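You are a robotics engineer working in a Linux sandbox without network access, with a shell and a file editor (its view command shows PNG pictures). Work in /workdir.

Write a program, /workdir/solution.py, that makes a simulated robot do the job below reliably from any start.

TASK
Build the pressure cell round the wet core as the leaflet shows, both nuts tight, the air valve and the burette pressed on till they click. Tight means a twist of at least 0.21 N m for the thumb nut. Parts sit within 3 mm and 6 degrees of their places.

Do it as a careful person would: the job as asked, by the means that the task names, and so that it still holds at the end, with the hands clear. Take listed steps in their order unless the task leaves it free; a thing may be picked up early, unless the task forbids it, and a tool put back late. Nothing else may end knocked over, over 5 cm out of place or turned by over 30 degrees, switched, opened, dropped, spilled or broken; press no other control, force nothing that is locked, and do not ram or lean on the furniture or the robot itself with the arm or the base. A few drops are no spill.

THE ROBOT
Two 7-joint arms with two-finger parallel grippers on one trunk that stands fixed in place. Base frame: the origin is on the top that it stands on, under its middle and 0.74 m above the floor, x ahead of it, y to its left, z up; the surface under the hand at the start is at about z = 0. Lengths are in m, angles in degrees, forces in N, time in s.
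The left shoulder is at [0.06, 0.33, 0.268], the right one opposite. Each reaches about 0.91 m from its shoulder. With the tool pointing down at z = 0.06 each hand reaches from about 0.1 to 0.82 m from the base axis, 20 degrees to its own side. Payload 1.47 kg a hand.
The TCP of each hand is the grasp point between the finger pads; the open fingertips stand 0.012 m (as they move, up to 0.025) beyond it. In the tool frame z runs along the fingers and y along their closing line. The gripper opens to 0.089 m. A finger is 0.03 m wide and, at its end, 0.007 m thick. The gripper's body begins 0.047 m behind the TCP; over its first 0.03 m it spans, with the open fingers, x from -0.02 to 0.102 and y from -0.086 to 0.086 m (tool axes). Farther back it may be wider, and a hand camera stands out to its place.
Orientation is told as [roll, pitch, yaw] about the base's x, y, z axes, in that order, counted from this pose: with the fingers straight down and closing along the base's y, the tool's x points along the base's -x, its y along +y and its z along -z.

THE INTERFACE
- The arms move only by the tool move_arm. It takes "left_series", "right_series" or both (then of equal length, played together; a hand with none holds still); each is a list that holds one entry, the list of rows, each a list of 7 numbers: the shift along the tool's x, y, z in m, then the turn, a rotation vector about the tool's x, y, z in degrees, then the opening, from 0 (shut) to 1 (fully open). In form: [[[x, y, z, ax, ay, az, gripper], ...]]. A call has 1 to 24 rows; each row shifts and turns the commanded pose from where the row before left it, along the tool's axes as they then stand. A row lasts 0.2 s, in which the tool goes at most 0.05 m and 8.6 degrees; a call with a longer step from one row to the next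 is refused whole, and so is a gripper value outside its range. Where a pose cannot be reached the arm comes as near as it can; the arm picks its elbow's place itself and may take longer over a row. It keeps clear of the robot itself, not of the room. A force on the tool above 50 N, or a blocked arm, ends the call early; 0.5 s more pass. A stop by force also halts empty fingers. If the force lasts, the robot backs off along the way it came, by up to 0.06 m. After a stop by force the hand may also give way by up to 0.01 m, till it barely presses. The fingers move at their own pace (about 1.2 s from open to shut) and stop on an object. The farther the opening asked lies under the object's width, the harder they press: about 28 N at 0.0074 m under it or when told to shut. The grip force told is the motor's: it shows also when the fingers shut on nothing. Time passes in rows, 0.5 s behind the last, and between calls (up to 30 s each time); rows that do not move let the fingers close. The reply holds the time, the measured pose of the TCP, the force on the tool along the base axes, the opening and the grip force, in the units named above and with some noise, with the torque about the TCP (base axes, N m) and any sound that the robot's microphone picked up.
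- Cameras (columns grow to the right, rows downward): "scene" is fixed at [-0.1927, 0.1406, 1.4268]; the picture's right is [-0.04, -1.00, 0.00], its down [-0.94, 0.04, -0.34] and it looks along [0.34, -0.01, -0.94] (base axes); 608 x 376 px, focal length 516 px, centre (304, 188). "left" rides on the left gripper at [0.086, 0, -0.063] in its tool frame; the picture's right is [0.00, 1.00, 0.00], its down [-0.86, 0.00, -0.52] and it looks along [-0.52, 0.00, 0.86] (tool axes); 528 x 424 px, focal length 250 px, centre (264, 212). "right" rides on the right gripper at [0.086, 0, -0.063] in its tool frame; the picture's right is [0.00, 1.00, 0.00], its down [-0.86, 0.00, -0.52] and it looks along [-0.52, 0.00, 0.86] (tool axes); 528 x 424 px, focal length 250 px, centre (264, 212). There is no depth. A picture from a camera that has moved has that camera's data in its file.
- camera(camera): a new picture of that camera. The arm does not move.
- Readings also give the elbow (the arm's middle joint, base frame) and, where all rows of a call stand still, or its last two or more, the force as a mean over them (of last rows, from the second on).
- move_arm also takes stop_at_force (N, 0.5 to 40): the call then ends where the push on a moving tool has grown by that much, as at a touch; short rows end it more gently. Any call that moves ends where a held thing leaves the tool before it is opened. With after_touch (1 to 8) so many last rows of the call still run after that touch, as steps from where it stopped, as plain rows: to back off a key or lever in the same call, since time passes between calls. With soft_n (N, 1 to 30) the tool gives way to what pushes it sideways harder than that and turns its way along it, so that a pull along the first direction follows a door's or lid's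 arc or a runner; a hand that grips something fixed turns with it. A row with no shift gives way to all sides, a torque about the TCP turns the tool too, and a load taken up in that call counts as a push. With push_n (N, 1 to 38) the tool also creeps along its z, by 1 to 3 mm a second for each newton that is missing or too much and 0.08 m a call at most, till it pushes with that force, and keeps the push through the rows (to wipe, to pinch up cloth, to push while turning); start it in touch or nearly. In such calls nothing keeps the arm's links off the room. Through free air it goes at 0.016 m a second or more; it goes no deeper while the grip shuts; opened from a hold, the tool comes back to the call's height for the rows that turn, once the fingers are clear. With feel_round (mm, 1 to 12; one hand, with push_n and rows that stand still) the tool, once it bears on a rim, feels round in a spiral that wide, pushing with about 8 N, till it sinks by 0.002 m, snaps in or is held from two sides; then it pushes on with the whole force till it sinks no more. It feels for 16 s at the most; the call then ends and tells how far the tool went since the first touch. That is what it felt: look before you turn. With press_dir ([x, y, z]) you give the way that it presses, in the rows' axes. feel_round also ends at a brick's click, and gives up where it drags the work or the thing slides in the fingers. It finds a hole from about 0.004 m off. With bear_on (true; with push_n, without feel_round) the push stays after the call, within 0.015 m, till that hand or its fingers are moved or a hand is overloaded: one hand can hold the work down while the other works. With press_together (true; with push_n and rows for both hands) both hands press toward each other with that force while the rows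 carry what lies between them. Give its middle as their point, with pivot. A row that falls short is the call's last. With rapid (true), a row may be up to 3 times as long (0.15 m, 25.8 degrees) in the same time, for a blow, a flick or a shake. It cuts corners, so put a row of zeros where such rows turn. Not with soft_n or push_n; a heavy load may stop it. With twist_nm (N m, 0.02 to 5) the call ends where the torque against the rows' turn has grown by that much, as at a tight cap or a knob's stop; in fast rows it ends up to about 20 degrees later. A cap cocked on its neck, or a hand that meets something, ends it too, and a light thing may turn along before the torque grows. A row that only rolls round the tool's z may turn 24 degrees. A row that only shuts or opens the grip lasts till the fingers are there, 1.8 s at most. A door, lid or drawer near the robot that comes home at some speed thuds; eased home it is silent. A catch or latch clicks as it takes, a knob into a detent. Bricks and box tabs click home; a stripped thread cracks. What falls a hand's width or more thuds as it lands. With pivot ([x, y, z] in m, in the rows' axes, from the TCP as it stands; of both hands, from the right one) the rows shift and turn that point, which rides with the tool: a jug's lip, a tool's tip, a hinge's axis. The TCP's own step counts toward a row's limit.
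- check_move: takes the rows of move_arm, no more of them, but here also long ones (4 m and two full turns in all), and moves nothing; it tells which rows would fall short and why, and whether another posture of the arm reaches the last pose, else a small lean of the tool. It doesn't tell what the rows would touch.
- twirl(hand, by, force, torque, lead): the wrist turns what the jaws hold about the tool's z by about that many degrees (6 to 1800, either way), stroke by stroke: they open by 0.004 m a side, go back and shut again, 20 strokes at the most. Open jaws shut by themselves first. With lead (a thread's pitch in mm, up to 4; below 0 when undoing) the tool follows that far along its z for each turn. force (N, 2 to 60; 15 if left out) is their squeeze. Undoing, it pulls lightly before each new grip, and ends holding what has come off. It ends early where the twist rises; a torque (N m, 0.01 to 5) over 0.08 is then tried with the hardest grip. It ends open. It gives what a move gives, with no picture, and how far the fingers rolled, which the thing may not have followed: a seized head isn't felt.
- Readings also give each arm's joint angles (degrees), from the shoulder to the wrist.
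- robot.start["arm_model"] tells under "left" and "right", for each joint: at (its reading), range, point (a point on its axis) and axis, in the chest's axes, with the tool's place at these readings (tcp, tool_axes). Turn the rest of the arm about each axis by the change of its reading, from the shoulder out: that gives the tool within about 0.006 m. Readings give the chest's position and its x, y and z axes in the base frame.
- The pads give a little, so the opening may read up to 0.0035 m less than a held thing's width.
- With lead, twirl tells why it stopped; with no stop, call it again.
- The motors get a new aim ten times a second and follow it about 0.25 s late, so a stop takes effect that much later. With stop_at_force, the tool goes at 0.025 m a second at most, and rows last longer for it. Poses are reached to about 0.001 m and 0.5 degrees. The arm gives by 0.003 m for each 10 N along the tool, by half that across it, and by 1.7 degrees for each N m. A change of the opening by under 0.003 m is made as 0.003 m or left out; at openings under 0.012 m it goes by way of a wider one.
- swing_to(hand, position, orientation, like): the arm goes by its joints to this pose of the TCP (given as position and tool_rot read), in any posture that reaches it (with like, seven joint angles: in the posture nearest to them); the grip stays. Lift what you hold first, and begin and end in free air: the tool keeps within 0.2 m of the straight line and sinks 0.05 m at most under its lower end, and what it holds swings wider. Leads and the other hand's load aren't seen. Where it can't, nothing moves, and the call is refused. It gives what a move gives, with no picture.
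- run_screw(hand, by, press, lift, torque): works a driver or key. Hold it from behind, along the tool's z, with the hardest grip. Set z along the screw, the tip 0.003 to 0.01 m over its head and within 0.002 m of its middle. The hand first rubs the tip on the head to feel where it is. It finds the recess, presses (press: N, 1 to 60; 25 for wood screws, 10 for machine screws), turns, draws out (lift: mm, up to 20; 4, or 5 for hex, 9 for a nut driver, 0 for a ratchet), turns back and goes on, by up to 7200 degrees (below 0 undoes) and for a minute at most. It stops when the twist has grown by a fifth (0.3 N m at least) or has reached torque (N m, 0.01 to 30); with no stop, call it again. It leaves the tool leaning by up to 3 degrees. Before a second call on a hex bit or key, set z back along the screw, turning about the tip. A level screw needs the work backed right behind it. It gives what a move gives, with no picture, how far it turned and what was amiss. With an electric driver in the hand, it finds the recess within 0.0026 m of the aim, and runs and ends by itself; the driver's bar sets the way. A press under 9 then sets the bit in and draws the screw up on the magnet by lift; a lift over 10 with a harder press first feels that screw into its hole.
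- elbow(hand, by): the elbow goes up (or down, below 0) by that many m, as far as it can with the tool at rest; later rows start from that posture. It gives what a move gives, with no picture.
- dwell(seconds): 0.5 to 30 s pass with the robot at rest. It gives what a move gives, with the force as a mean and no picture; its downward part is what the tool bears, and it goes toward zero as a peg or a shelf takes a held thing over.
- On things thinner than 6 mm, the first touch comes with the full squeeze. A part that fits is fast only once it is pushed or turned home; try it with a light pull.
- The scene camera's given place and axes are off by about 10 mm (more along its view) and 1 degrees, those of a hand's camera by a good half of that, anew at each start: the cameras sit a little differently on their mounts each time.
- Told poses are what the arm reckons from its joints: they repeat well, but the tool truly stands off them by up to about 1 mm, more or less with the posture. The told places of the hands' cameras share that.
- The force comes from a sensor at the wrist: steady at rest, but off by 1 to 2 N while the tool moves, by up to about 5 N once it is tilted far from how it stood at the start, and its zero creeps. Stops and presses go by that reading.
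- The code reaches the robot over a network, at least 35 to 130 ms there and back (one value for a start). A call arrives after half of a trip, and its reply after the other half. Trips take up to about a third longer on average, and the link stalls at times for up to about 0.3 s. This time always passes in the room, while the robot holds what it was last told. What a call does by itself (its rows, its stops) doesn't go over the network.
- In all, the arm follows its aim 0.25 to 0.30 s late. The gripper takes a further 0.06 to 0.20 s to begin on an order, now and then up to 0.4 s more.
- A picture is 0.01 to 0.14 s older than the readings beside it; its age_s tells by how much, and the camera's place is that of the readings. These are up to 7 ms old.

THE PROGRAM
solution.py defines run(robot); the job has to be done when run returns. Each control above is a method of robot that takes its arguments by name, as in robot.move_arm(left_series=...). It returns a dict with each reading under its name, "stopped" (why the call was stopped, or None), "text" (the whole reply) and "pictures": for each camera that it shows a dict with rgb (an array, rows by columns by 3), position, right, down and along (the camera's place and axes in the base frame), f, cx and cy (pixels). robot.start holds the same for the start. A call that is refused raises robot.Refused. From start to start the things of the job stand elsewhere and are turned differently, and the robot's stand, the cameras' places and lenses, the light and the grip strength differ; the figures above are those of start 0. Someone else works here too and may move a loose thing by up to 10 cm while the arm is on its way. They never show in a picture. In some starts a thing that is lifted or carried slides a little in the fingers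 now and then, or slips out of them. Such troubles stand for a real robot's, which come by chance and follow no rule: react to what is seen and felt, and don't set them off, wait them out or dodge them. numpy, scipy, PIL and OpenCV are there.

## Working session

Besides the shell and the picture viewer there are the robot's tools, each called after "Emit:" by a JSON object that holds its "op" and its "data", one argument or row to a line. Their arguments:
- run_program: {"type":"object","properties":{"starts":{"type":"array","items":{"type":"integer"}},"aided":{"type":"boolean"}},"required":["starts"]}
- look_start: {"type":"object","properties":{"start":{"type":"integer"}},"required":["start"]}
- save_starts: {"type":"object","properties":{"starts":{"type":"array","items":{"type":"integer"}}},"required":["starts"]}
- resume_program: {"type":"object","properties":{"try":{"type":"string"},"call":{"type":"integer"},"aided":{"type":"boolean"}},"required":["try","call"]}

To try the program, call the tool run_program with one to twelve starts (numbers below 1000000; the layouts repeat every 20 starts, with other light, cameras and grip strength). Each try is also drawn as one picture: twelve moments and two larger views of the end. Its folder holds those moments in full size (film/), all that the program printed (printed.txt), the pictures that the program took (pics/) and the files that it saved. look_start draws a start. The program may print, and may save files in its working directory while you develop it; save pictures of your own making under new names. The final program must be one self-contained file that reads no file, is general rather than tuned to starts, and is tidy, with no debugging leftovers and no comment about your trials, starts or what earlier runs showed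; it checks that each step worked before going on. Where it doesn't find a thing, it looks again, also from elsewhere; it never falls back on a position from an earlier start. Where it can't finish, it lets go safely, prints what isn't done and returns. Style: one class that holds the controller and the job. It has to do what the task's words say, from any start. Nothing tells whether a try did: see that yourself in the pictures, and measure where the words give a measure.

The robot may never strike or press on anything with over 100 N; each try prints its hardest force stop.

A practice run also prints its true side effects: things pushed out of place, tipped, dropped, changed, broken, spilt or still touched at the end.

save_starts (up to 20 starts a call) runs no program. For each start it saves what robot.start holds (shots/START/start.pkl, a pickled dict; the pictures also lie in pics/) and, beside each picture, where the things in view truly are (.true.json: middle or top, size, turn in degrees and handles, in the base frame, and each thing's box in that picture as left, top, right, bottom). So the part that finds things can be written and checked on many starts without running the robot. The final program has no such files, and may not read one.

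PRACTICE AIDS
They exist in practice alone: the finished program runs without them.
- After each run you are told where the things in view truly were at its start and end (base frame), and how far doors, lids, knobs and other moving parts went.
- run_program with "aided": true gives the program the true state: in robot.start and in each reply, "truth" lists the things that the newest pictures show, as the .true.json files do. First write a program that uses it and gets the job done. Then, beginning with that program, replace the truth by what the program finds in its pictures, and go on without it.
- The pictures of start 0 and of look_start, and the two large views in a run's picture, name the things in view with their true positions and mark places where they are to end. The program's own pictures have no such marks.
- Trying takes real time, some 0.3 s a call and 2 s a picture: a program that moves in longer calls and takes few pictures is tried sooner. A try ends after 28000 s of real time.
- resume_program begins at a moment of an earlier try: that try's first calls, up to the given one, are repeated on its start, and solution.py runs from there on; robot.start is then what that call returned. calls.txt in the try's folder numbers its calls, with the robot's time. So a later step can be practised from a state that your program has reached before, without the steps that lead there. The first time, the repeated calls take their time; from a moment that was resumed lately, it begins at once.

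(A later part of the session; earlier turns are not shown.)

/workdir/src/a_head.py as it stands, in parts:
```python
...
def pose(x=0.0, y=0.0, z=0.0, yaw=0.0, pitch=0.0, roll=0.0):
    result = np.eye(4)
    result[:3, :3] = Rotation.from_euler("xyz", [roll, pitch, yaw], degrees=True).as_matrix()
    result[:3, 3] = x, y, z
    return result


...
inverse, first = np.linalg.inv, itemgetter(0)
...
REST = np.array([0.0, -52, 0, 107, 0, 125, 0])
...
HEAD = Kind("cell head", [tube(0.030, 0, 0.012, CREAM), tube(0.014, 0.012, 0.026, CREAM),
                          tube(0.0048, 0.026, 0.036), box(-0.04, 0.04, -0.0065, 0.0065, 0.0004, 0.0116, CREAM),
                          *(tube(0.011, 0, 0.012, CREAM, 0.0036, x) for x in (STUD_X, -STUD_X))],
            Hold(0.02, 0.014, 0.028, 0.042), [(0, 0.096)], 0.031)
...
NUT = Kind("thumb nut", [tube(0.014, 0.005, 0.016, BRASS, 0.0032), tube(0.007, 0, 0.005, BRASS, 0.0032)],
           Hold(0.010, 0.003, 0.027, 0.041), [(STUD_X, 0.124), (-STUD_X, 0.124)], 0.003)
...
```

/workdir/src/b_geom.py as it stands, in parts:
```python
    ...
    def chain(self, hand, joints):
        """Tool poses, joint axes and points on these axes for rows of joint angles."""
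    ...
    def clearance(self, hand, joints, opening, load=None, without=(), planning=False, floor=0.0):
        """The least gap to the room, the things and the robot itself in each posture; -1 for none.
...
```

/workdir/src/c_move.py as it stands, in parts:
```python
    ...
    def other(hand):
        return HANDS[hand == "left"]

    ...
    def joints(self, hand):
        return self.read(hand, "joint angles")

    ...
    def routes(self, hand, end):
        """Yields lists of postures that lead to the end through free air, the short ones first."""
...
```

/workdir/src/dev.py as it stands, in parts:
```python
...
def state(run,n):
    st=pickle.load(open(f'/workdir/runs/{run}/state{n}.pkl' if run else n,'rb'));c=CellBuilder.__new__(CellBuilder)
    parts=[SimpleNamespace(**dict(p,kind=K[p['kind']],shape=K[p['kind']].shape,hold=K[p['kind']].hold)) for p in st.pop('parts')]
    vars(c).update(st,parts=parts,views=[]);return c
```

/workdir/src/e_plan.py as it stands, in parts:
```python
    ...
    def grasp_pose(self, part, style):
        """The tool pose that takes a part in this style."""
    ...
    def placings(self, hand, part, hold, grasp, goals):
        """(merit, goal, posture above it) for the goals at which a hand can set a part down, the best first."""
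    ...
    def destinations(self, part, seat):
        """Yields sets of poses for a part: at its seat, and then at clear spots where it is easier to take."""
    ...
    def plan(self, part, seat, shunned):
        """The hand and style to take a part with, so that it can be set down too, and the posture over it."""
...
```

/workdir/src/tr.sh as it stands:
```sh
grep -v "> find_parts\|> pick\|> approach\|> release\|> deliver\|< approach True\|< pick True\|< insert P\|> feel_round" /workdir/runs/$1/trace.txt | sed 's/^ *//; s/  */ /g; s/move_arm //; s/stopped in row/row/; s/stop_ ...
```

```bash
cd /workdir/src && cat > t21.py <<'E'
from dev import *
def setq(c,h,q):
    c.reply=dict(c.reply);c.reply[h+'_joint angles']=list(q)
for run,n,kind in (('022_start97',184,HEAD),('022_start85',231,NUT)):
    c=state(run,n);p=[p for p in c.parts if p.kind is kind and not p.seated][0];seat=c.base@pose(*[(x,0,z) for x,z in kind.seats][-1])
    if p.pose is None: p.pose=pose(0.013,-0.123)
    if kind is NUT: p.pose=pose(0.013,-0.123)
    h,st,q=c.plan(p,seat,set());T=c.grasp_pose(p,st);p.grasp=inverse(T)@p.pose;c.arms[h].load=p;setq(c,h,q);o=c.other(h)
    if not c.arms[o].parked: setq(c,o,REST);c.arms[o].parked=True
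    c.reply[h+'_gripper_width']=st.hold.width
    pl=c.placings(h,p,st.hold,p.grasp,next(c.destinations(p,seat)));e=pl[0][2];print(h,st[1:],q.round(),e.round(),c.joints(o))
    Q=np.linspace(q,e,10);print(c.clearance(h,Q,st.hold.width,(p.grasp,p.shape),floor=c.floor));print(c.chain(h,Q)[0][:,:3,3].round(2).tolist())
    print([np.round(r).tolist() for r,_ in zip(c.routes(h,e),range(2))])
E
python t21.py; grep "FAILED travel" ../runs/022_start97/trace.txt | cut -c1-150;  sh tr.sh 022_start85 | tail -22 | cut -c1-130
```

```text
left (60, -30, 0) [117. -38.   0. 153.  -1.  96.  -3.] [ 67. -33.   0. 152. -33.  67. -71.] [  0. -52.   0. 107.   0. 125.   0.]
[ 0.0363  0.013  -0.0033 -0.0123 -0.0152  0.0003  0.0231  0.043   0.0453  0.0503]
[[-0.0, 0.2, 0.21], [0.02, 0.17, 0.21], [0.05, 0.15, 0.2], [0.07, 0.13, 0.2], [0.11, 0.12, 0.2], [0.14, 0.11, 0.2], [0.17, 0.1, 0.21], [0.2, 0.1, 0.21], [0.24, 0.1, 0.21], [0.27, 0.11, 0.22]]
[]
right (165, 15, 0) [114. -46.   0. 159. -12.  78. 133.] [ 61.  16.   0.  97. -16.  64.  83.] [  0. -52.   0. 107.   0. 125.   0.]
[ 0.0454  0.0074 -0.0344 -0.05   -0.0047  0.0285  0.0719  0.0642  0.072   0.077 ]
[[0.02, -0.12, 0.2], [0.03, -0.09, 0.22], [0.05, -0.05, 0.23], [0.07, -0.01, 0.25], [0.11, 0.03, 0.26], [0.15, 0.07, 0.26], [0.2, 0.1, 0.26], [0.25, 0.12, 0.26], [0.31, 0.14, 0.25], [0.38, 0.14, 0.23]]
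[[[116.0, -44.0, 0.0, 130.0, -12.0, 104.0, 129.0], [61.0, -35.0, 0.0, 120.0, 0.0, 95.0, 108.0], [61.0, 16.0, 0.0, 97.0, -16.0, 64.0, 83.0]], [[116.0, -44.0, 0.0, 130.0, -12.0, 104.0, 129.0], [61.0, -35.0, 0.0, 120.0, 0.0, 95.0, 83.0], [61.0, 16.0, 0.0, 97.0, -16.0, 64.0, 83.0]]]
     FAILED travel (left,[ 67 -33   0 152 -33  67 -72],P[0.2701 0.1096 0.2193]/30)
     FAILED travel (left,[ 58   9   0 109 -23  82 -43],P[0.3628 0.0139 0.209 ]/30)
     FAILED travel (left,[ 46  -5   0 130 -35  60 -73],P[0.4299 0.0908 0.209 ]/30)
     FAILED travel (left,[ 33   6   0 114  26  77  50],P[0.3664 0.0166 0.209 ]/30)
FAILED look_at (right,(0.42,0.08,0),0.47,70,12)
search ['thumb nut'] 4 (0.3718,P[ 0.0117 -0.1218 0. ]/0)
FAILED travel (right,[ 81 -18 0 131 4 75 22],P[0.1011 0.0121 0.2479]/9)
search ['thumb nut'] 5 (0.4514,P[ 0.0116 -0.1219 0. ]/0)
plan (thumb nut,P[0.3767 0.1433 0.124 ]/0,0) = (right,S(330,-15,0),[112 -43 0 156 -9 79 -35])
measure (thumb nut,(view80)) P[ 0.0108 -0.1231 0. ]/0 0.8983
measure (thumb nut,(view80,view81)) P[ 0.0115 -0.1229 0. ]/0 0.9252
#259 {'f': 8} [0.0144, -0.1248, 0.03] [0.0, -15.1, -29.9] w 0.0408 F [0.3, -0.1, 0.1] M [0.02, 0.03, 0.01] {}
measure (thumb nut,(view81,view82)) P[ 0.0132 -0.123 0. ]/0 0.6303
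#261 {'f': 8} [0.0159, -0.1254, 0.0301] [0.0, -15.0, -29.9] w 0.0408 F [0.2, 0.1, -0.1] M [-0.01, 0.01, 0.0] {}
measure (thumb nut,(view83)) P[ 0.0136 -0.1237 0. ]/0 0.875
FAILED travel (right,[ 61 16 0 97 -16 64 -97],P[0.3794 0.1422 0.2342]/15)
FAILED travel (right,[ 61 25 0 82 -13 81 -56],P[0.3778 0.1406 0.2342]/15)
FAILED travel (right,[53 30 0 74 9 88 36],P[0.3739 0.1429 0.2342]/15)
FAILED travel (right,[ 46 19 0 96 -7 78 -27],P[0.4349 0.0133 0.198 ]/15)
FAILED travel (right,[41 21 0 93 3 81 10],P[0.4333 0.0149 0.198 ]/15)
FAILED travel (right,[ 49 33 0 76 -15 76 -67],P[0.5051 0.0893 0.198 ]/15)
> stand_back () t=366 #264 w=730
#265 {'f': 4} [0.0168, -0.1258, 0.15] [-0.1, -15.0, -29.8] w 0.0259 F [0.1, -0.2, -0.9] M [0.03, -0.01, 0.01] {}
#266 {'f': 4} [0.0165, -0.1258, 0.1033] [0.0, -15.0, -29.8] w 0.0259 F [0.5, -0.4, -0.5] M [0.07, 0.05, 0.01] {}
#267 {'f': 4} [0.0169, -0.1253, 0.0562] [0.0, -15.0, -29.9] w 0.0259 F [0.1, -0.1, -0.8] M [0.02, 0.0, 0.01] {}
#268 {'f': 4} [0.0175, -0.1255, 0.03] [0.0, -15.0, -29.9] w 0.0259 F [0.1, -0.2, -0.2] M [0.0, 0.03, 0.01] {'stopped': 'row 15 (ri
```

```bash
cd /workdir; ls; wc -l src/*.py; cat src/mk.sh; cat src/a_head.py src/d_init.py
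```

```text
a.py
base0.npy
circ.py
dv.py
exp1.py
exp2.py
fitbase.py
lib0.py
lib1.py
lm.py
lm2.py
mont.py
pics
pr.sh
run.py
runs
sheet.py
shots
solution.py
src
start0
t1.py
v
   148 src/a_head.py
    24 src/an.py
   191 src/b_geom.py
   159 src/c_move.py
    40 src/d_init.py
    64 src/dev.py
   105 src/e_plan.py
   149 src/f_see.py
    25 src/fake.py
   224 src/g_find.py
   247 src/h_job.py
     9 src/ov.py
    23 src/t10.py
    24 src/t11.py
    15 src/t12.py
    21 src/t13.py
    30 src/t14.py
    20 src/t15.py
    23 src/t16.py
     8 src/t17.py
    15 src/t18.py
    19 src/t19.py
    11 src/t2.py
    15 src/t20.py
    13 src/t21.py
    16 src/t3.py
    26 src/t4.py
    16 src/t5.py
    10 src/t5lib.py
    17 src/t6.py
    15 src/t7.py
    42 src/t8.py
    25 src/t9.py
    68 src/x_collect.py
    84 src/x_dev.py
    14 src/x_exp.py
     4 src/x_surv.py
     4 src/z_run.py
  1963 total
cd /workdir/src; cat a_head.py d_init.py b_geom.py c_move.py e_plan.py f_see.py g_find.py h_job.py "$@" > ../solution.py; python -m py_compile ../solution.py; rm -rf ../__pycache__
"""Builds the pressure cell round the wet core, in the order of the leaflet.

Poses are 4x4 matrices in the base frame. A shape is a list of solids in its
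own frame, and a body is a (pose, shape) pair. The same shapes serve to find
things in pictures and to keep the arms clear of them.
"""
from collections import namedtuple
from dataclasses import make_dataclass
from itertools import product
from operator import itemgetter
from types import SimpleNamespace

import cv2
import numpy as np
from scipy.spatial.transform import Rotation

Solid = namedtuple("Solid", "middle half bore paint")

# A pixel carries one bit for each paint that it may show. The ranges are those of
# its lightness, redness and blueness, as logarithms against the green table.
TABLE, PAPER, BLUE, GREY, TAN, CREAM, BRASS, YELLOW, RED, BLACK, SOIL, STEEL, ANY = (1 << bit for bit in range(13))
TONES = {PAPER: ((-0.3, 2), (0.08, 0.22), (0.06, 0.24)), BLUE: ((-3, 2), (-2, 0.12), (0.38, 3)),
         GREY: ((-1.5, 0.6), (0, 0.15), (0.1, 0.32)), TAN: ((-1.1, 0.5), (0.25, 0.42), (-0.34, -0.08)),
         CREAM: ((-0.8, 2), (0.13, 0.31), (-0.22, 0.1)), BRASS: ((-2, 2), (0.05, 0.55), (-3, -0.28)),
         RED: ((-3, 1), (0.68, 3), (-0.6, 0.3)), BLACK: ((-4, -0.65), (-0.2, 0.22), (-0.35, 0.3)),
         SOIL: ((-2, -0.3), (0.42, 0.7), (-0.55, -0.1)), STEEL: ((-1.4, 2), (0.05, 0.3), (-0.28, 0.32)),
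         YELLOW: ((-1.2, 1), (0.15, 0.45), (-3, -0.4))}
CELL = 0.004
GROUND = np.stack(np.meshgrid(np.arange(-0.2, 1.0, CELL), np.arange(-0.6, 0.8, CELL), 0), -1)[:, :, 0]


def box(x0, x1, y0, y1, z0, z1, paint=ANY):
    low, high = np.array([x0, y0, z0], float), np.array([x1, y1, z1], float)
    return Solid((low + high) / 2, abs(high - low) / 2, None, paint)


def tube(radius, z0, z1, paint=ANY, bore=0.0, x=0.0):
    return box(x - radius, x + radius, -radius, radius, z0, z1, paint)._replace(bore=bore)


def pose(x=0.0, y=0.0, z=0.0, yaw=0.0, pitch=0.0, roll=0.0):
    result = np.eye(4)
    result[:3, :3] = Rotation.from_euler("xyz", [roll, pitch, yaw], degrees=True).as_matrix()
    result[:3, 3] = x, y, z
    return result


def nudge(step):
    """The pose of a shift and a rotation vector."""
    result = np.eye(4)
    result[:3, :3] = Rotation.from_rotvec(step[3:]).as_matrix()
    result[:3, 3] = step[:3]
    return result


def carry(frame, points):
    return points @ np.swapaxes(frame[..., :3, :3], -1, -2) + frame[..., None, :3, 3]


def length(vectors):
    return np.linalg.norm(vectors, axis=-1)


def extent(shape):
    return max(length(solid.middle) + length(solid.half) for solid in shape)


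def height(shape):
    return max(solid.middle[2] + solid.half[2] for solid in shape)


def heading(vector):
    return np.degrees(np.arctan2(vector[1], vector[0]))


def wrap(degrees):
    return (degrees + 180) % 360 - 180


def turned(frame, yaw):
    """A pose turned about the upright through its origin."""
    return pose(*frame[:3, 3], yaw) @ pose(*-frame[:3, 3]) @ frame


inverse, first = np.linalg.inv, itemgetter(0)

HANDS = ("left", "right")
DOWN = pose(pitch=180)
FULL_OPENING = 0.0889
YAWS = range(0, 360, 15)
ARM_BALLS = 27
STUD_X, STUD_TOP, PORT_X = 0.0475, 0.127, 0.106
THREAD_MM, FREE_RUN, TIGHT = 1.0, 1900, 0.3

REST = np.array([0.0, -52, 0, 107, 0, 125, 0])
SURVEY = (("right", 0.42, 0.08, 70), ("right", 0.13, -0.14, 170), ("left", 0.55, 0.28, -60),
          ("left", 0.28, 0.48, -120), ("left", 0.2, 0.15, -150))
WIDER_SURVEY = (("left", 0.72, 0.3, 0), ("left", 0.55, 0.55, 30), ("right", 0.3, -0.2, 100),
                ("right", 0.05, -0.12, 150), ("left", 0.1, 0.15, -120), ("right", 0.45, 0.1, 0))

FOOT = [tube(0.066, 0, 0.02)]
POST = [tube(0.046, 0, 0.04), box(-0.04, 0.04, -0.03, 0.03, 0.04, 0.085),
        box(-0.125, 0.055, -0.026, 0.026, 0.085, 0.115), box(-0.02, 0.016, -0.017, 0.017, 0.115, 1.2)]
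BASE = [box(-0.075, 0.1357, -0.05, 0.05, 0, 0.008, BLUE),
        box(-0.063, 0.063, -0.0385, 0.0385, 0.008, 0.034, GREY), tube(0.0284, 0.0338, 0.034, GREY),
        tube(0.013, 0.008, 0.027, x=PORT_X), tube(0.003, 0.027, 0.038, x=PORT_X),
        tube(0.003, 0.034, STUD_TOP, x=STUD_X), tube(0.003, 0.034, STUD_TOP, x=-STUD_X),
        box(-0.098, -0.075, -0.012, 0.012, 0, 0.0045), box(0.1357, 0.1587, -0.012, 0.012, 0, 0.0045)]
SHEET = [box(-0.21, 0.21, 0, 0.3, -0.002, 0, PAPER)]
SHEET_LEAN, SHEET_FOLD = pose(roll=62), pose(y=0.3, roll=-141)

# pinch: the height on the axis that the pads take; low: how far over the part's lowest point the fingertips
# stay; width and wide: the opening on it and round it; wall: how far off the axis a ring is taken;
# final: whether the part can go onto its seat in this hold, or only be shifted.
Hold = namedtuple("Hold", "pinch low width wide wall final", defaults=(0, True))
# yaw: the side from which the tool comes; tilt: its lean about the closing line; aside: its shift along the pads.
Style = namedtuple("Style", "hold yaw tilt aside", defaults=(0, 0))
# seats: (x, z) of its foot on the base; lead: how far over its seat it meets what it goes into or onto.
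Kind = make_dataclass("Kind", "name shape hold seats lead".split(), eq=False)

DISC = Kind("porous disc", [tube(0.0268, 0, 0.0105, TAN)], Hold(0.008, 0.0055, 0.053, 0.067), [(0, 0.030)], 0.004)
SLEEVE = Kind("seal sleeve", [tube(0.030, 0, 0.0145, BLACK, 0.0278)],
              Hold(0.012, 0.0085, 0.007, 0.022, 0.0266), [(0, 0.034)], 0.0065)
CORE = Kind("wet core", [tube(0.0267, 0, 0.050, STEEL), tube(0.025, 0.0499, 0.0503, SOIL)],
            Hold(0.036, 0.024, 0.053, 0.067), [(0, 0.041)], 0.0075)
COLLAR = Kind("seal collar", [tube(0.030, 0.0085, 0.013, RED, 0.0225), tube(0.030, 0, 0.0085, RED, 0.028)],
              Hold(0.011, 0.009, 0.013, 0.028, 0.0234), [(0, 0.0825)], 0.0085)
HEAD = Kind("cell head", [tube(0.030, 0, 0.012, CREAM), tube(0.014, 0.012, 0.026, CREAM),
                          tube(0.0048, 0.026, 0.036), box(-0.04, 0.04, -0.0065, 0.0065, 0.0004, 0.0116, CREAM),
                          *(tube(0.011, 0, 0.012, CREAM, 0.0036, x) for x in (STUD_X, -STUD_X))],
            Hold(0.02, 0.014, 0.028, 0.042), [(0, 0.096)], 0.031)
SPACER = Kind("spacer", [tube(0.010, 0, 0.0098, STEEL, 0.0036)],
              Hold(0.007, 0.002, 0.020, 0.034), [(STUD_X, 0.108), (-STUD_X, 0.108)], 0.019)
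NUT = Kind("thumb nut", [tube(0.014, 0.005, 0.016, BRASS, 0.0032), tube(0.007, 0, 0.005, BRASS, 0.0032)],
           Hold(0.010, 0.003, 0.027, 0.041), [(STUD_X, 0.124), (-STUD_X, 0.124)], 0.003)
VALVE = Kind("air valve", [tube(0.011, 0, 0.028, BLUE), tube(0.006, 0.028, 0.033, BRASS),
                           tube(0.0034, 0.033, 0.045, BRASS)], Hold(0.024, 0.008, 0.022, 0.036), [(0, 0.122)], 0.01)
BURETTE = Kind("burette", [tube(0.013, 0, 0.02, BRASS), tube(0.0087, 0.02, 0.12), tube(0.012, 0.12, 0.128, YELLOW)],
               Hold(0.085, 0.068, 0.017, 0.04), [(PORT_X, 0.028)], 0.01)
VALVE_BY_ENDS = Hold(0.0225, 0.002, 0.045, 0.057, final=False)
SHALLOW = (DISC, SLEEVE, COLLAR)
KINDS = (DISC, SLEEVE, CORE, COLLAR, HEAD, SPACER, NUT, VALVE, BURETTE)
CLICKING = (VALVE, BURETTE)
SEARCH_ORDER = (HEAD, CORE, DISC, COLLAR, SLEEVE, VALVE, BURETTE, NUT, SPACER)


class Unfinished(Exception):
    """A step that could not be done."""


class CellBuilder:
    """The controller and the job."""

    def __init__(self, robot):
        self.robot, self.reply = robot, robot.start
        self.chest = np.array(robot.start["chest position"], float)
        self.arms = {}
        for hand, side in zip(HANDS, (1, -1)):
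            model = robot.start["arm_model"][hand]
            self.arms[hand] = SimpleNamespace(
                model=model, side=side, shoulder=self.chest + model["point"][1], aim=self.tool(hand),
                opening=min(self.width(hand), FULL_OPENING), load=None, parked=False,
                mount=inverse(self.tool(hand)) @ self.camera_pose(robot.start["pictures"][hand]))
        self.overview = self.make_view("scene", robot.start["pictures"]["scene"])
        self.base = self.leaflet = None
        self.table = np.ones(GROUND.shape[:2], bool)
        self.floor, self.clicked = 0.28, False
        self.walls, self.views = [], []
        self.parts = [SimpleNamespace(kind=kind, shape=kind.shape, hold=kind.hold, pose=None, last=None, grasp=None,
                                      reach=None, tumbled=False, seated=False) for kind in SEARCH_ORDER for _ in kind.seats]

    @staticmethod
    def camera_pose(picture):
        result = pose(*picture["position"])
        axes = np.transpose([picture["right"], picture["down"], picture["along"]])
        result[:3, :3] = Rotation.from_matrix(axes).as_matrix()
        return result

    def bodies(self, without=()):
        """What stands on the table, as far as it is known."""
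        result = [(part.pose, part.shape) for part in self.parts
                  if part.pose is not None and part.grasp is None and not any(part is skipped for skipped in without)]
        result += [(np.eye(4), POST)] + [(pose(*arm.shoulder[:2]), FOOT) for arm in self.arms.values()]
        if self.base is not None:
            result.append((self.base, BASE))
        if self.leaflet is not None:
            result += [(self.leaflet, SHEET), (self.leaflet @ SHEET_FOLD, SHEET)]
        return result
```

```bash
cd /workdir; cat src/b_geom.py src/c_move.py
```

```text
    # ------------------------------------------------------------ geometry

    @staticmethod
    def distance(points, bodies):
        """Signed distance from each point to the nearest of the bodies."""
        nearest = np.full(points.shape[:-1], 1.0)
        for frame, shape in bodies:
            local = (points - frame[:3, 3]) @ frame[:3, :3]
            near = length(local) < extent(shape) + 0.15
            local, least = local[near], nearest[near]
            for middle, half, bore, _ in shape:
                out = abs(local - middle)
                if bore is None:
                    out -= half
                else:
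                    radius = length(out[:, :2])
                    side = np.maximum(radius - half[0], bore - radius if bore else -1)
                    out = np.stack([side, out[:, 2] - half[2]], -1)
                least = np.minimum(least, length(np.maximum(out, 0)) + np.minimum(out.max(-1), 0))
            nearest[near] = least
        return nearest

    @staticmethod
    def trace(eye, rays, bodies, grow=0.0):
        """After how many lengths each ray from the eye meets a body, grown by so much, and the paint there."""
        depths, paints = np.full(len(rays), np.inf), np.zeros(len(rays), np.uint16)
        units = rays / length(rays)[:, None]
        for frame, shape in bodies:
            origin = (eye - frame[:3, 3]) @ frame[:3, :3]
            passing = origin @ origin - (units @ (frame[:3, 3] - eye)) ** 2
            near = np.flatnonzero(passing < (extent(shape) + abs(grow)) ** 2)
            ray = rays[near] @ frame[:3, :3] + 1e-12
            flat = (ray[:, :2] ** 2).sum(1)
            for middle, half, bore, paint in shape if len(near) else ():
                start = origin - middle
                a, b = (-half - grow - start) / ray, (half + grow - start) / ray
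                enter, leave = np.maximum(np.minimum(a, b).max(1), 0), np.maximum(a, b).min(1)
                if bore is not None:
                    closest = -(ray[:, :2] @ start[:2]) / flat
                    miss = start[:2] @ start[:2] - closest ** 2 * flat
                    outer, inner = (np.sqrt(np.maximum(r * r - miss, 0) / flat)
                                    for r in (half[0] + grow, max(bore - grow, 0) if bore else 0))
                    enter, leave = np.maximum(enter, closest - outer), np.minimum(leave, closest + outer)
                    enter = np.where(abs(enter - closest) < inner, closest + inner, enter)
                hit = (enter < leave) & (enter < depths[near]) & (half.min() + grow > 0)
                depths[near[hit]], paints[near[hit]] = enter[hit], paint
        return depths, paints

    @staticmethod
    def balls(shape):
        """Rows of (x, y, z, radius) that roughly fill a shape."""
        rows = []
        for middle, half, bore, _ in shape:
            radius = half.min()
            spans = [np.linspace(radius - h, h - radius, int(np.ceil(1.2 * (h / radius - 1))) + 1) for h in half]
            rows += [[*(middle + at), radius] for at in product(*spans)
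                     if bore is None or np.hypot(*at[:2]) <= half[0] - radius + 0.002]
        return np.array(rows)

    @staticmethod
    def fingertip(opening):
        """How far the fingertips stand beyond the TCP."""
        return np.sqrt(0.055 ** 2 - (opening / 2 - 0.009) ** 2) - 0.03

    def finger_shape(self, opening):
        pad, tip = opening / 2, self.fingertip(opening)
        return [solid for side in (-1, 1) for solid in (
            box(-0.015, 0.015, side * pad, side * (pad + 0.007), tip - 0.016, tip),
            box(-0.015, 0.015, side * pad, side * (pad + 0.0135), tip - 0.055, tip - 0.014),
            box(-0.016, 0.016, side * (pad + 0.006), side * (pad + 0.028), tip - 0.07, tip - 0.042),
            box(-0.016, 0.016, side * (pad + 0.012), side * (pad + 0.045), -0.085, -0.042))]

    def hand_shape(self, hand, opening):
        x, y, z = self.arms[hand].mount[:3, 3]
        return self.finger_shape(opening) + [
            box(-0.023, 0.023, -0.052, 0.052, -0.1, -0.047), box(-0.038, 0.038, -0.04, 0.04, -0.17, -0.085),
            box(-0.058, -0.03, -0.019, 0.019, -0.122, -0.08), box(0.03, x, -0.012, 0.012, -0.14, -0.1),
            box(x - 0.025, x + 0.025, y - 0.025, y + 0.025, z - 0.045, z + 0.012)]

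    # ---------------------------------------------------------- kinematics

    def chain(self, hand, joints):
        """Tool poses, joint axes and points on these axes for rows of joint angles."""
        model = self.arms[hand].model
        turn = np.tile(np.eye(3), (len(joints), 1, 1))
        shift = np.tile(self.chest, (len(joints), 1))
        axes, points = [], []
        for axis, point, angle in zip(model["axis"], model["point"], np.radians(joints - model["at"]).T):
            axes.append(turn @ axis)
            points.append(turn @ point + shift)
            turn = Rotation.from_rotvec(axes[-1] * angle[:, None]).as_matrix() @ turn
            shift = points[-1] - turn @ point
        tool = np.tile(np.eye(4), (len(joints), 1, 1))
        tool[:, :3, :3] = turn @ np.transpose(model["tool_axes"])
        tool[:, :3, 3] = turn @ model["tcp"] + shift
        return tool, np.stack(axes, 1), np.stack(points, 1)

    def postures(self, hand, goals, seeds=None):
        """Joint angles with the elbow up for each tool pose; NaN where there are none."""
        arm, goals = self.arms[hand], np.array(goals)
        low, high = np.transpose(arm.model["range"])
        result = np.full((len(goals), 7), np.nan)
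        for forearm in (0, 70, -70) if seeds is None else (None,):
            todo = np.isnan(result[:, 0]) & ((not forearm) | (goals[:, 2, 2] > -0.99))
            goal = goals[todo]
            if not len(goal):
                continue
            if seeds is None:
                wrist = goal[:, :3, 3] - 0.25 * goal[:, :3, 2] - arm.shoulder
                joints = np.tile([0.0, 0, 0, 110, forearm, 70, 0], (len(goal), 1))
                joints[:, 0] = -arm.side * heading(wrist.T)
                twist = np.swapaxes(self.chain(hand, joints)[0], 1, 2)[:, :3, :3] @ goal[:, :3, :3]
                joints[:, 6] = heading(twist[:, :2, 1].T) - 90
                joints[:, 6] *= -arm.side
            else:
                joints = np.nan_to_num(seeds)
            for _ in range(30):
                tool, axes, points = self.chain(hand, joints)
                turn = Rotation.from_matrix(goal[:, :3, :3] @ np.swapaxes(tool[:, :3, :3], 1, 2)).as_rotvec()
                error = np.hstack([goal[:, :3, 3] - tool[:, :3, 3], 0.3 * turn])
                if length(error).max() < 2e-4:
                    break
                slope = np.concatenate([np.cross(axes, tool[:, None, :3, 3] - points), 0.3 * axes], -1)
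                slope[:, 2] = 0
                step = slope @ np.linalg.solve(np.swapaxes(slope, 1, 2) @ slope + 1e-4 * np.eye(6), error[..., None])
                joints += np.degrees(step[..., 0] / np.maximum(abs(step).max(1) / 0.5, 1))
            if seeds is None:
                joints = wrap(joints)
            good = (length(error) < 1e-3) & (joints > low + 4).all(1) & (joints < high - 4).all(1)
            good &= joints[:, 3] > 28
            result[np.flatnonzero(todo)[good]] = joints[good]
        return result

    def arm_balls(self, hand, joints, opening, load=None):
        """Ball middles for each posture, and radii, from the arm's foot out to the fingers and their load."""
        tool, axes, points = self.chain(hand, joints)
        side, along = self.arms[hand].side, tool[:, :3, 2]
        shoulder, elbow, wrist, flange = (points[:, i] for i in (1, 3, 5, 6))
        upper = (points[:, 2] - shoulder) / 0.293
        fore = axes[:, 4] * np.sign((axes[:, 4] * (wrist - elbow)).sum(1))[:, None]
        bulge1, bulge3, bulge5 = -0.07 * side * axes[:, 1], 0.075 * side * axes[:, 3], 0.055 * side * axes[:, 5]
        links = [(shoulder * [1, 1, 0], shoulder, 6, 0.052),
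                 (shoulder + bulge1, shoulder + bulge1 + 0.12 * upper, 3, 0.05),
                 (shoulder + 0.14 * upper, shoulder + 0.24 * upper, 3, 0.05),
                 (elbow, elbow + bulge3, 2, 0.046),
                 (wrist - 0.25 * fore + bulge3, wrist - 0.25 * fore, 2, 0.046),
                 (wrist - 0.2 * fore, wrist - 0.15 * fore, 2, 0.044),
                 (wrist - 0.1 * fore + bulge5, wrist + bulge5, 3, 0.04),
                 (wrist, flange - 0.11 * along, 2, 0.046),
                 (flange - 0.06 * along, flange + 0.06 * along, 4, 0.042)]
        gripper = self.balls(self.hand_shape(hand, opening))
        middles = [np.linspace(a, b, count, axis=1) for a, b, count, _ in links] + [carry(tool, gripper[:, :3])]
        radii = [np.full(count, radius) for _, _, count, radius in links] + [gripper[:, 3]]
        if load:
            filling = self.balls(load[1])
            middles.append(carry(tool @ load[0], filling[:, :3]))
            radii.append(filling[:, 3])
        return np.concatenate(middles, 1), np.concatenate(radii)

    @staticmethod
    def ball_gap(middles, radii, other_middles, other_radii):
        squares = ((middles ** 2).sum(-1)[..., None] + (other_middles ** 2).sum(-1)[..., None, :]
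                   - 2 * middles @ np.swapaxes(other_middles, -1, -2))
        return (np.sqrt(np.maximum(squares, 0)) - radii[:, None] - other_radii).min((-1, -2))

    def clearance(self, hand, joints, opening, load=None, without=(), planning=False, floor=0.0):
        """The least gap to the room, the things and the robot itself in each posture; -1 for none.

        Down at the work, where no floor is given, the fingers' gaps count threefold.
        In planning, the other arm is taken to be parked.
        """
        result = np.full(len(joints), -1.0)
        valid = ~np.isnan(joints).any(1)
        if not valid.any():
            return result
        middles, radii = self.arm_balls(hand, joints[valid], opening, load)
        moving, slim = middles[:, 6:], radii[6:] < 0.009
        gaps = self.distance(moving, self.bodies(without))
        for normal, offset in self.walls:
            gaps = np.minimum(gaps, offset - moving[..., :2] @ normal)
        gaps[:, 6:] = np.minimum(gaps, moving[..., 2] - floor + 0.05 * slim)[:, 6:]
        gaps -= radii[6:]
        gaps[:, slim] *= 1 if floor else 3
        own = self.ball_gap(middles[:, 18:], radii[18:], middles[:, :12], radii[:12])
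        other = self.other(hand)
        posture = REST if planning and not self.arms[other].parked else self.joints(other)
        other_middles, other_radii = self.arm_balls(other, posture[None], self.arms[other].opening)
        foreign = self.ball_gap(middles, radii, other_middles[0], other_radii)
        result[valid] = np.minimum(gaps.min(1), np.minimum(own, foreign - 0.03))
        return result

    # -------------------------------------------------------------- motion

    @staticmethod
    def other(hand):
        return HANDS[hand == "left"]

    def read(self, hand, name):
        return np.array(self.reply[f"{hand}_{name}"], float)

    def tool(self, hand):
        roll, pitch, yaw = self.read(hand, "tool_rot")
        return pose(*self.read(hand, "position"), yaw, pitch, roll) @ DOWN

    def joints(self, hand):
        return self.read(hand, "joint angles")

    def rows_to(self, hand, goal, step, start=None):
        arm = self.arms[hand]
        change = inverse(arm.aim if start is None else start) @ goal
        turn = Rotation.from_matrix(change[:3, :3]).as_rotvec()
        count = int(np.ceil(max(length(change[:3, 3]) / step, np.degrees(length(turn)) / 8, 1)))
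        shifts = Rotation.from_rotvec(-np.outer(np.arange(count) / count, turn)).apply(change[:3, 3] / count)
        return [[*shift, *np.degrees(turn / count), arm.opening / FULL_OPENING] for shift in shifts]

    def play(self, hand, rows, **options):
        """Runs rows and returns why they were stopped, or None."""
        for at in range(0, len(rows), 24):
            series = [np.array(rows[at:at + 24], float).tolist()]
            self.reply = self.robot.move_arm(**{hand + "_series": series}, **options)
            self.clicked |= any(word in str(self.reply.get("heard")) for word in ("snap", "click"))
            if self.reply["stopped"]:
                break
        return self.reply["stopped"]

    def move(self, hand, goal, step=0.04, force=None, rest=0):
        """Takes the tool straight to a pose; True if it got there, False if it was stopped."""
        arm = self.arms[hand]
        rows = self.rows_to(hand, goal, step) + [[0] * 6 + [arm.opening / FULL_OPENING]] * rest
        stopped = self.play(hand, rows, **({"stop_at_force": force} if force else {}))
        reached, way = self.tool(hand), goal[:3, 3] - arm.aim[:3, 3]
        if stopped and "row's line" in self.reply["text"] and length(way) > 1e-4:
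            goal = pose(*way * ((reached - goal)[:3, 3] @ way) / (way @ way)) @ goal
        elif stopped:
            goal = reached
        astray = length((reached - goal)[:3, 3]) > 0.005 or abs(reached - goal).max() > 0.04
        arm.aim = reached if astray else goal
        return not (stopped or astray)

    def settle(self, hand, goal):
        """Takes the tool to a pose and works off what it falls short; returns how far its aim is off."""
        offset = np.zeros(3)
        for _ in range(3):
            self.move(hand, pose(*offset) @ goal, rest=1)
            error = (goal - self.tool(hand))[:3, 3]
            if not 0.0002 < length(error[:2]) < 0.003:
                break
            offset += 0.8 * error
        return pose(*(self.arms[hand].aim - self.tool(hand))[:3, 3])

    def rise(self, hand, hold):
        self.move(hand, self.above(self.arms[hand].aim, hold))

    def grip(self, hand, opening):
        """Sets the fingers and returns the opening that they come to."""
        arm = self.arms[hand]
        arm.opening = float(np.clip(opening, 0, FULL_OPENING))
        if self.play(hand, [[0] * 6 + [arm.opening / FULL_OPENING]]):
            arm.aim = self.tool(hand)
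        return self.width(hand)

    def width(self, hand):
        return float(self.read(hand, "gripper_width"))

    def swing(self, hand, joints, goal=None):
        goal = self.chain(hand, joints[None])[0][0] if goal is None else goal
        angles = Rotation.from_matrix((goal @ DOWN)[:3, :3]).as_euler("xyz", degrees=True)
        try:
            self.reply = self.robot.swing_to(hand=hand, position=goal[:3, 3].tolist(), orientation=angles.tolist(),
                                             like=joints.tolist())
        except self.robot.Refused:
            return False
        arrived = not self.reply["stopped"] and length((self.tool(hand) - goal)[:3, 3]) < 0.005
        self.arms[hand].aim = goal if arrived else self.tool(hand)
        return arrived

    def routes(self, hand, end):
        """Yields lists of postures that lead to the end through free air, the short ones first."""
        arm, start = self.arms[hand], self.joints(hand)
        load, known = arm.load and (arm.load.grasp, arm.load.shape), {}

        def gaps(joints):
            return self.clearance(hand, joints, self.width(hand), load, floor=self.floor)

        def free(i, j, margin):
            """Whether a swing keeps this margin, or nearly what the nearer of its ends has."""
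            if (i, j) not in known:
                known[i, j] = gaps(np.linspace(nodes[i], nodes[j], int(abs(nodes[j] - nodes[i]).max() / 5) + 3))
            return known[i, j].min() > min(margin, known[i, j][[0, -1]].min() - 0.003)

        nodes = np.array([start, end])
        if free(0, 1, 0.025):
            yield [end]
        tools = self.chain(hand, nodes)[0]
        raised = self.postures(hand, [pose(z=z) @ tool for z in (0.08, 0.17) for tool in tools], np.tile(nodes, (2, 1)))
        folded = [[bearing, shoulder, 0, elbow, 0, 180 - shoulder - elbow, roll]
                  for bearing in np.linspace(start[0], end[0], 3) for roll in np.linspace(start[6], end[6], 3)
                  for shoulder, elbow in ((-35, 120), (-10, 95), (5, 70))]
        vias = np.vstack([raised, folded])
        nodes = np.vstack([nodes, vias[gaps(vias) > 0.02]])
        inner = range(2, len(nodes))
        paths = [(0, 1)] + [(0, i, 1) for i in inner] + [(0, i, j, 1) for i in inner for j in inner if i != j]
        paths.sort(key=lambda path: length(np.diff(nodes[list(path)], axis=0)).sum() + 60 * len(path))
        for margin, path in product((0.025, 0.008), paths[:250]):
            if all(free(i, j, margin) for i, j in zip(path, path[1:])):
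                yield list(nodes[list(path[1:])])

    def swing_along(self, hand, joints, goal=None):
        """Swings the arm to a posture through free air; False where no way is found or the arm is stopped."""
        for _, route in zip(range(3), self.routes(hand, joints)):
            before, vias = self.joints(hand), []
            for start, end in zip([before] + route, route):
                vias += list(np.linspace(start, end, int(abs(end - start)[0] / 70) + 2)[1:])
            if all(self.swing(hand, via) for via in vias[:-1]) and self.swing(hand, joints, goal):
                return True
            if abs(self.joints(hand) - before).max() > 1:
                break
        return False

    def park(self, hand):
        """Draws an arm back over its own foot."""
        arm = self.arms[hand]
        if not arm.parked:
            rests = np.array([[bearing, *REST[1:6], roll] for bearing in range(-45, 46, 15)
                              for roll in (self.joints(hand)[6], -130, 0, 130)])
            merits = np.minimum(self.clearance(hand, rests, arm.opening, planning=True), 0.08)
            merits -= 2e-4 * abs(rests[:, 0]) + 3e-5 * abs(rests[:, 6] - self.joints(hand)[6])
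            arm.parked = any(self.swing_along(hand, rests[best]) for best in np.argsort(-merits)[:3])
        return arm.parked

    def travel(self, hand, joints, goal):
        """Parks the other arm and swings this one to a tool pose, in the given posture."""
        if not self.park(self.other(hand)) and not self.arms[hand].load and self.park(hand):
            self.park(self.other(hand))
        self.arms[hand].parked = False
        return self.swing_along(hand, joints, goal)

    def look_at(self, hand, target, distance, bearing, slant):
        """Takes a picture of a point from about this side; None where no such place is free."""
        goals = [pose(*target, bearing + turn, -lean) @ DOWN @ pose(z=-distance - back, yaw=90)
                 @ inverse(self.arms[hand].mount)
                 for turn in (0, 20, -20, 45, -45, 80, -80, 130, -130, 180)
                 for back in (0, 0.06) for lean in (slant, 25, 40)]
        joints = self.postures(hand, goals)
        gaps = self.clearance(hand, joints, self.arms[hand].opening, planning=True, floor=self.floor)
        for best in np.flatnonzero(gaps > 0.03)[:12:4]:
            if self.travel(hand, joints[best], goals[best]):
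                return self.look(hand)
        return None
```

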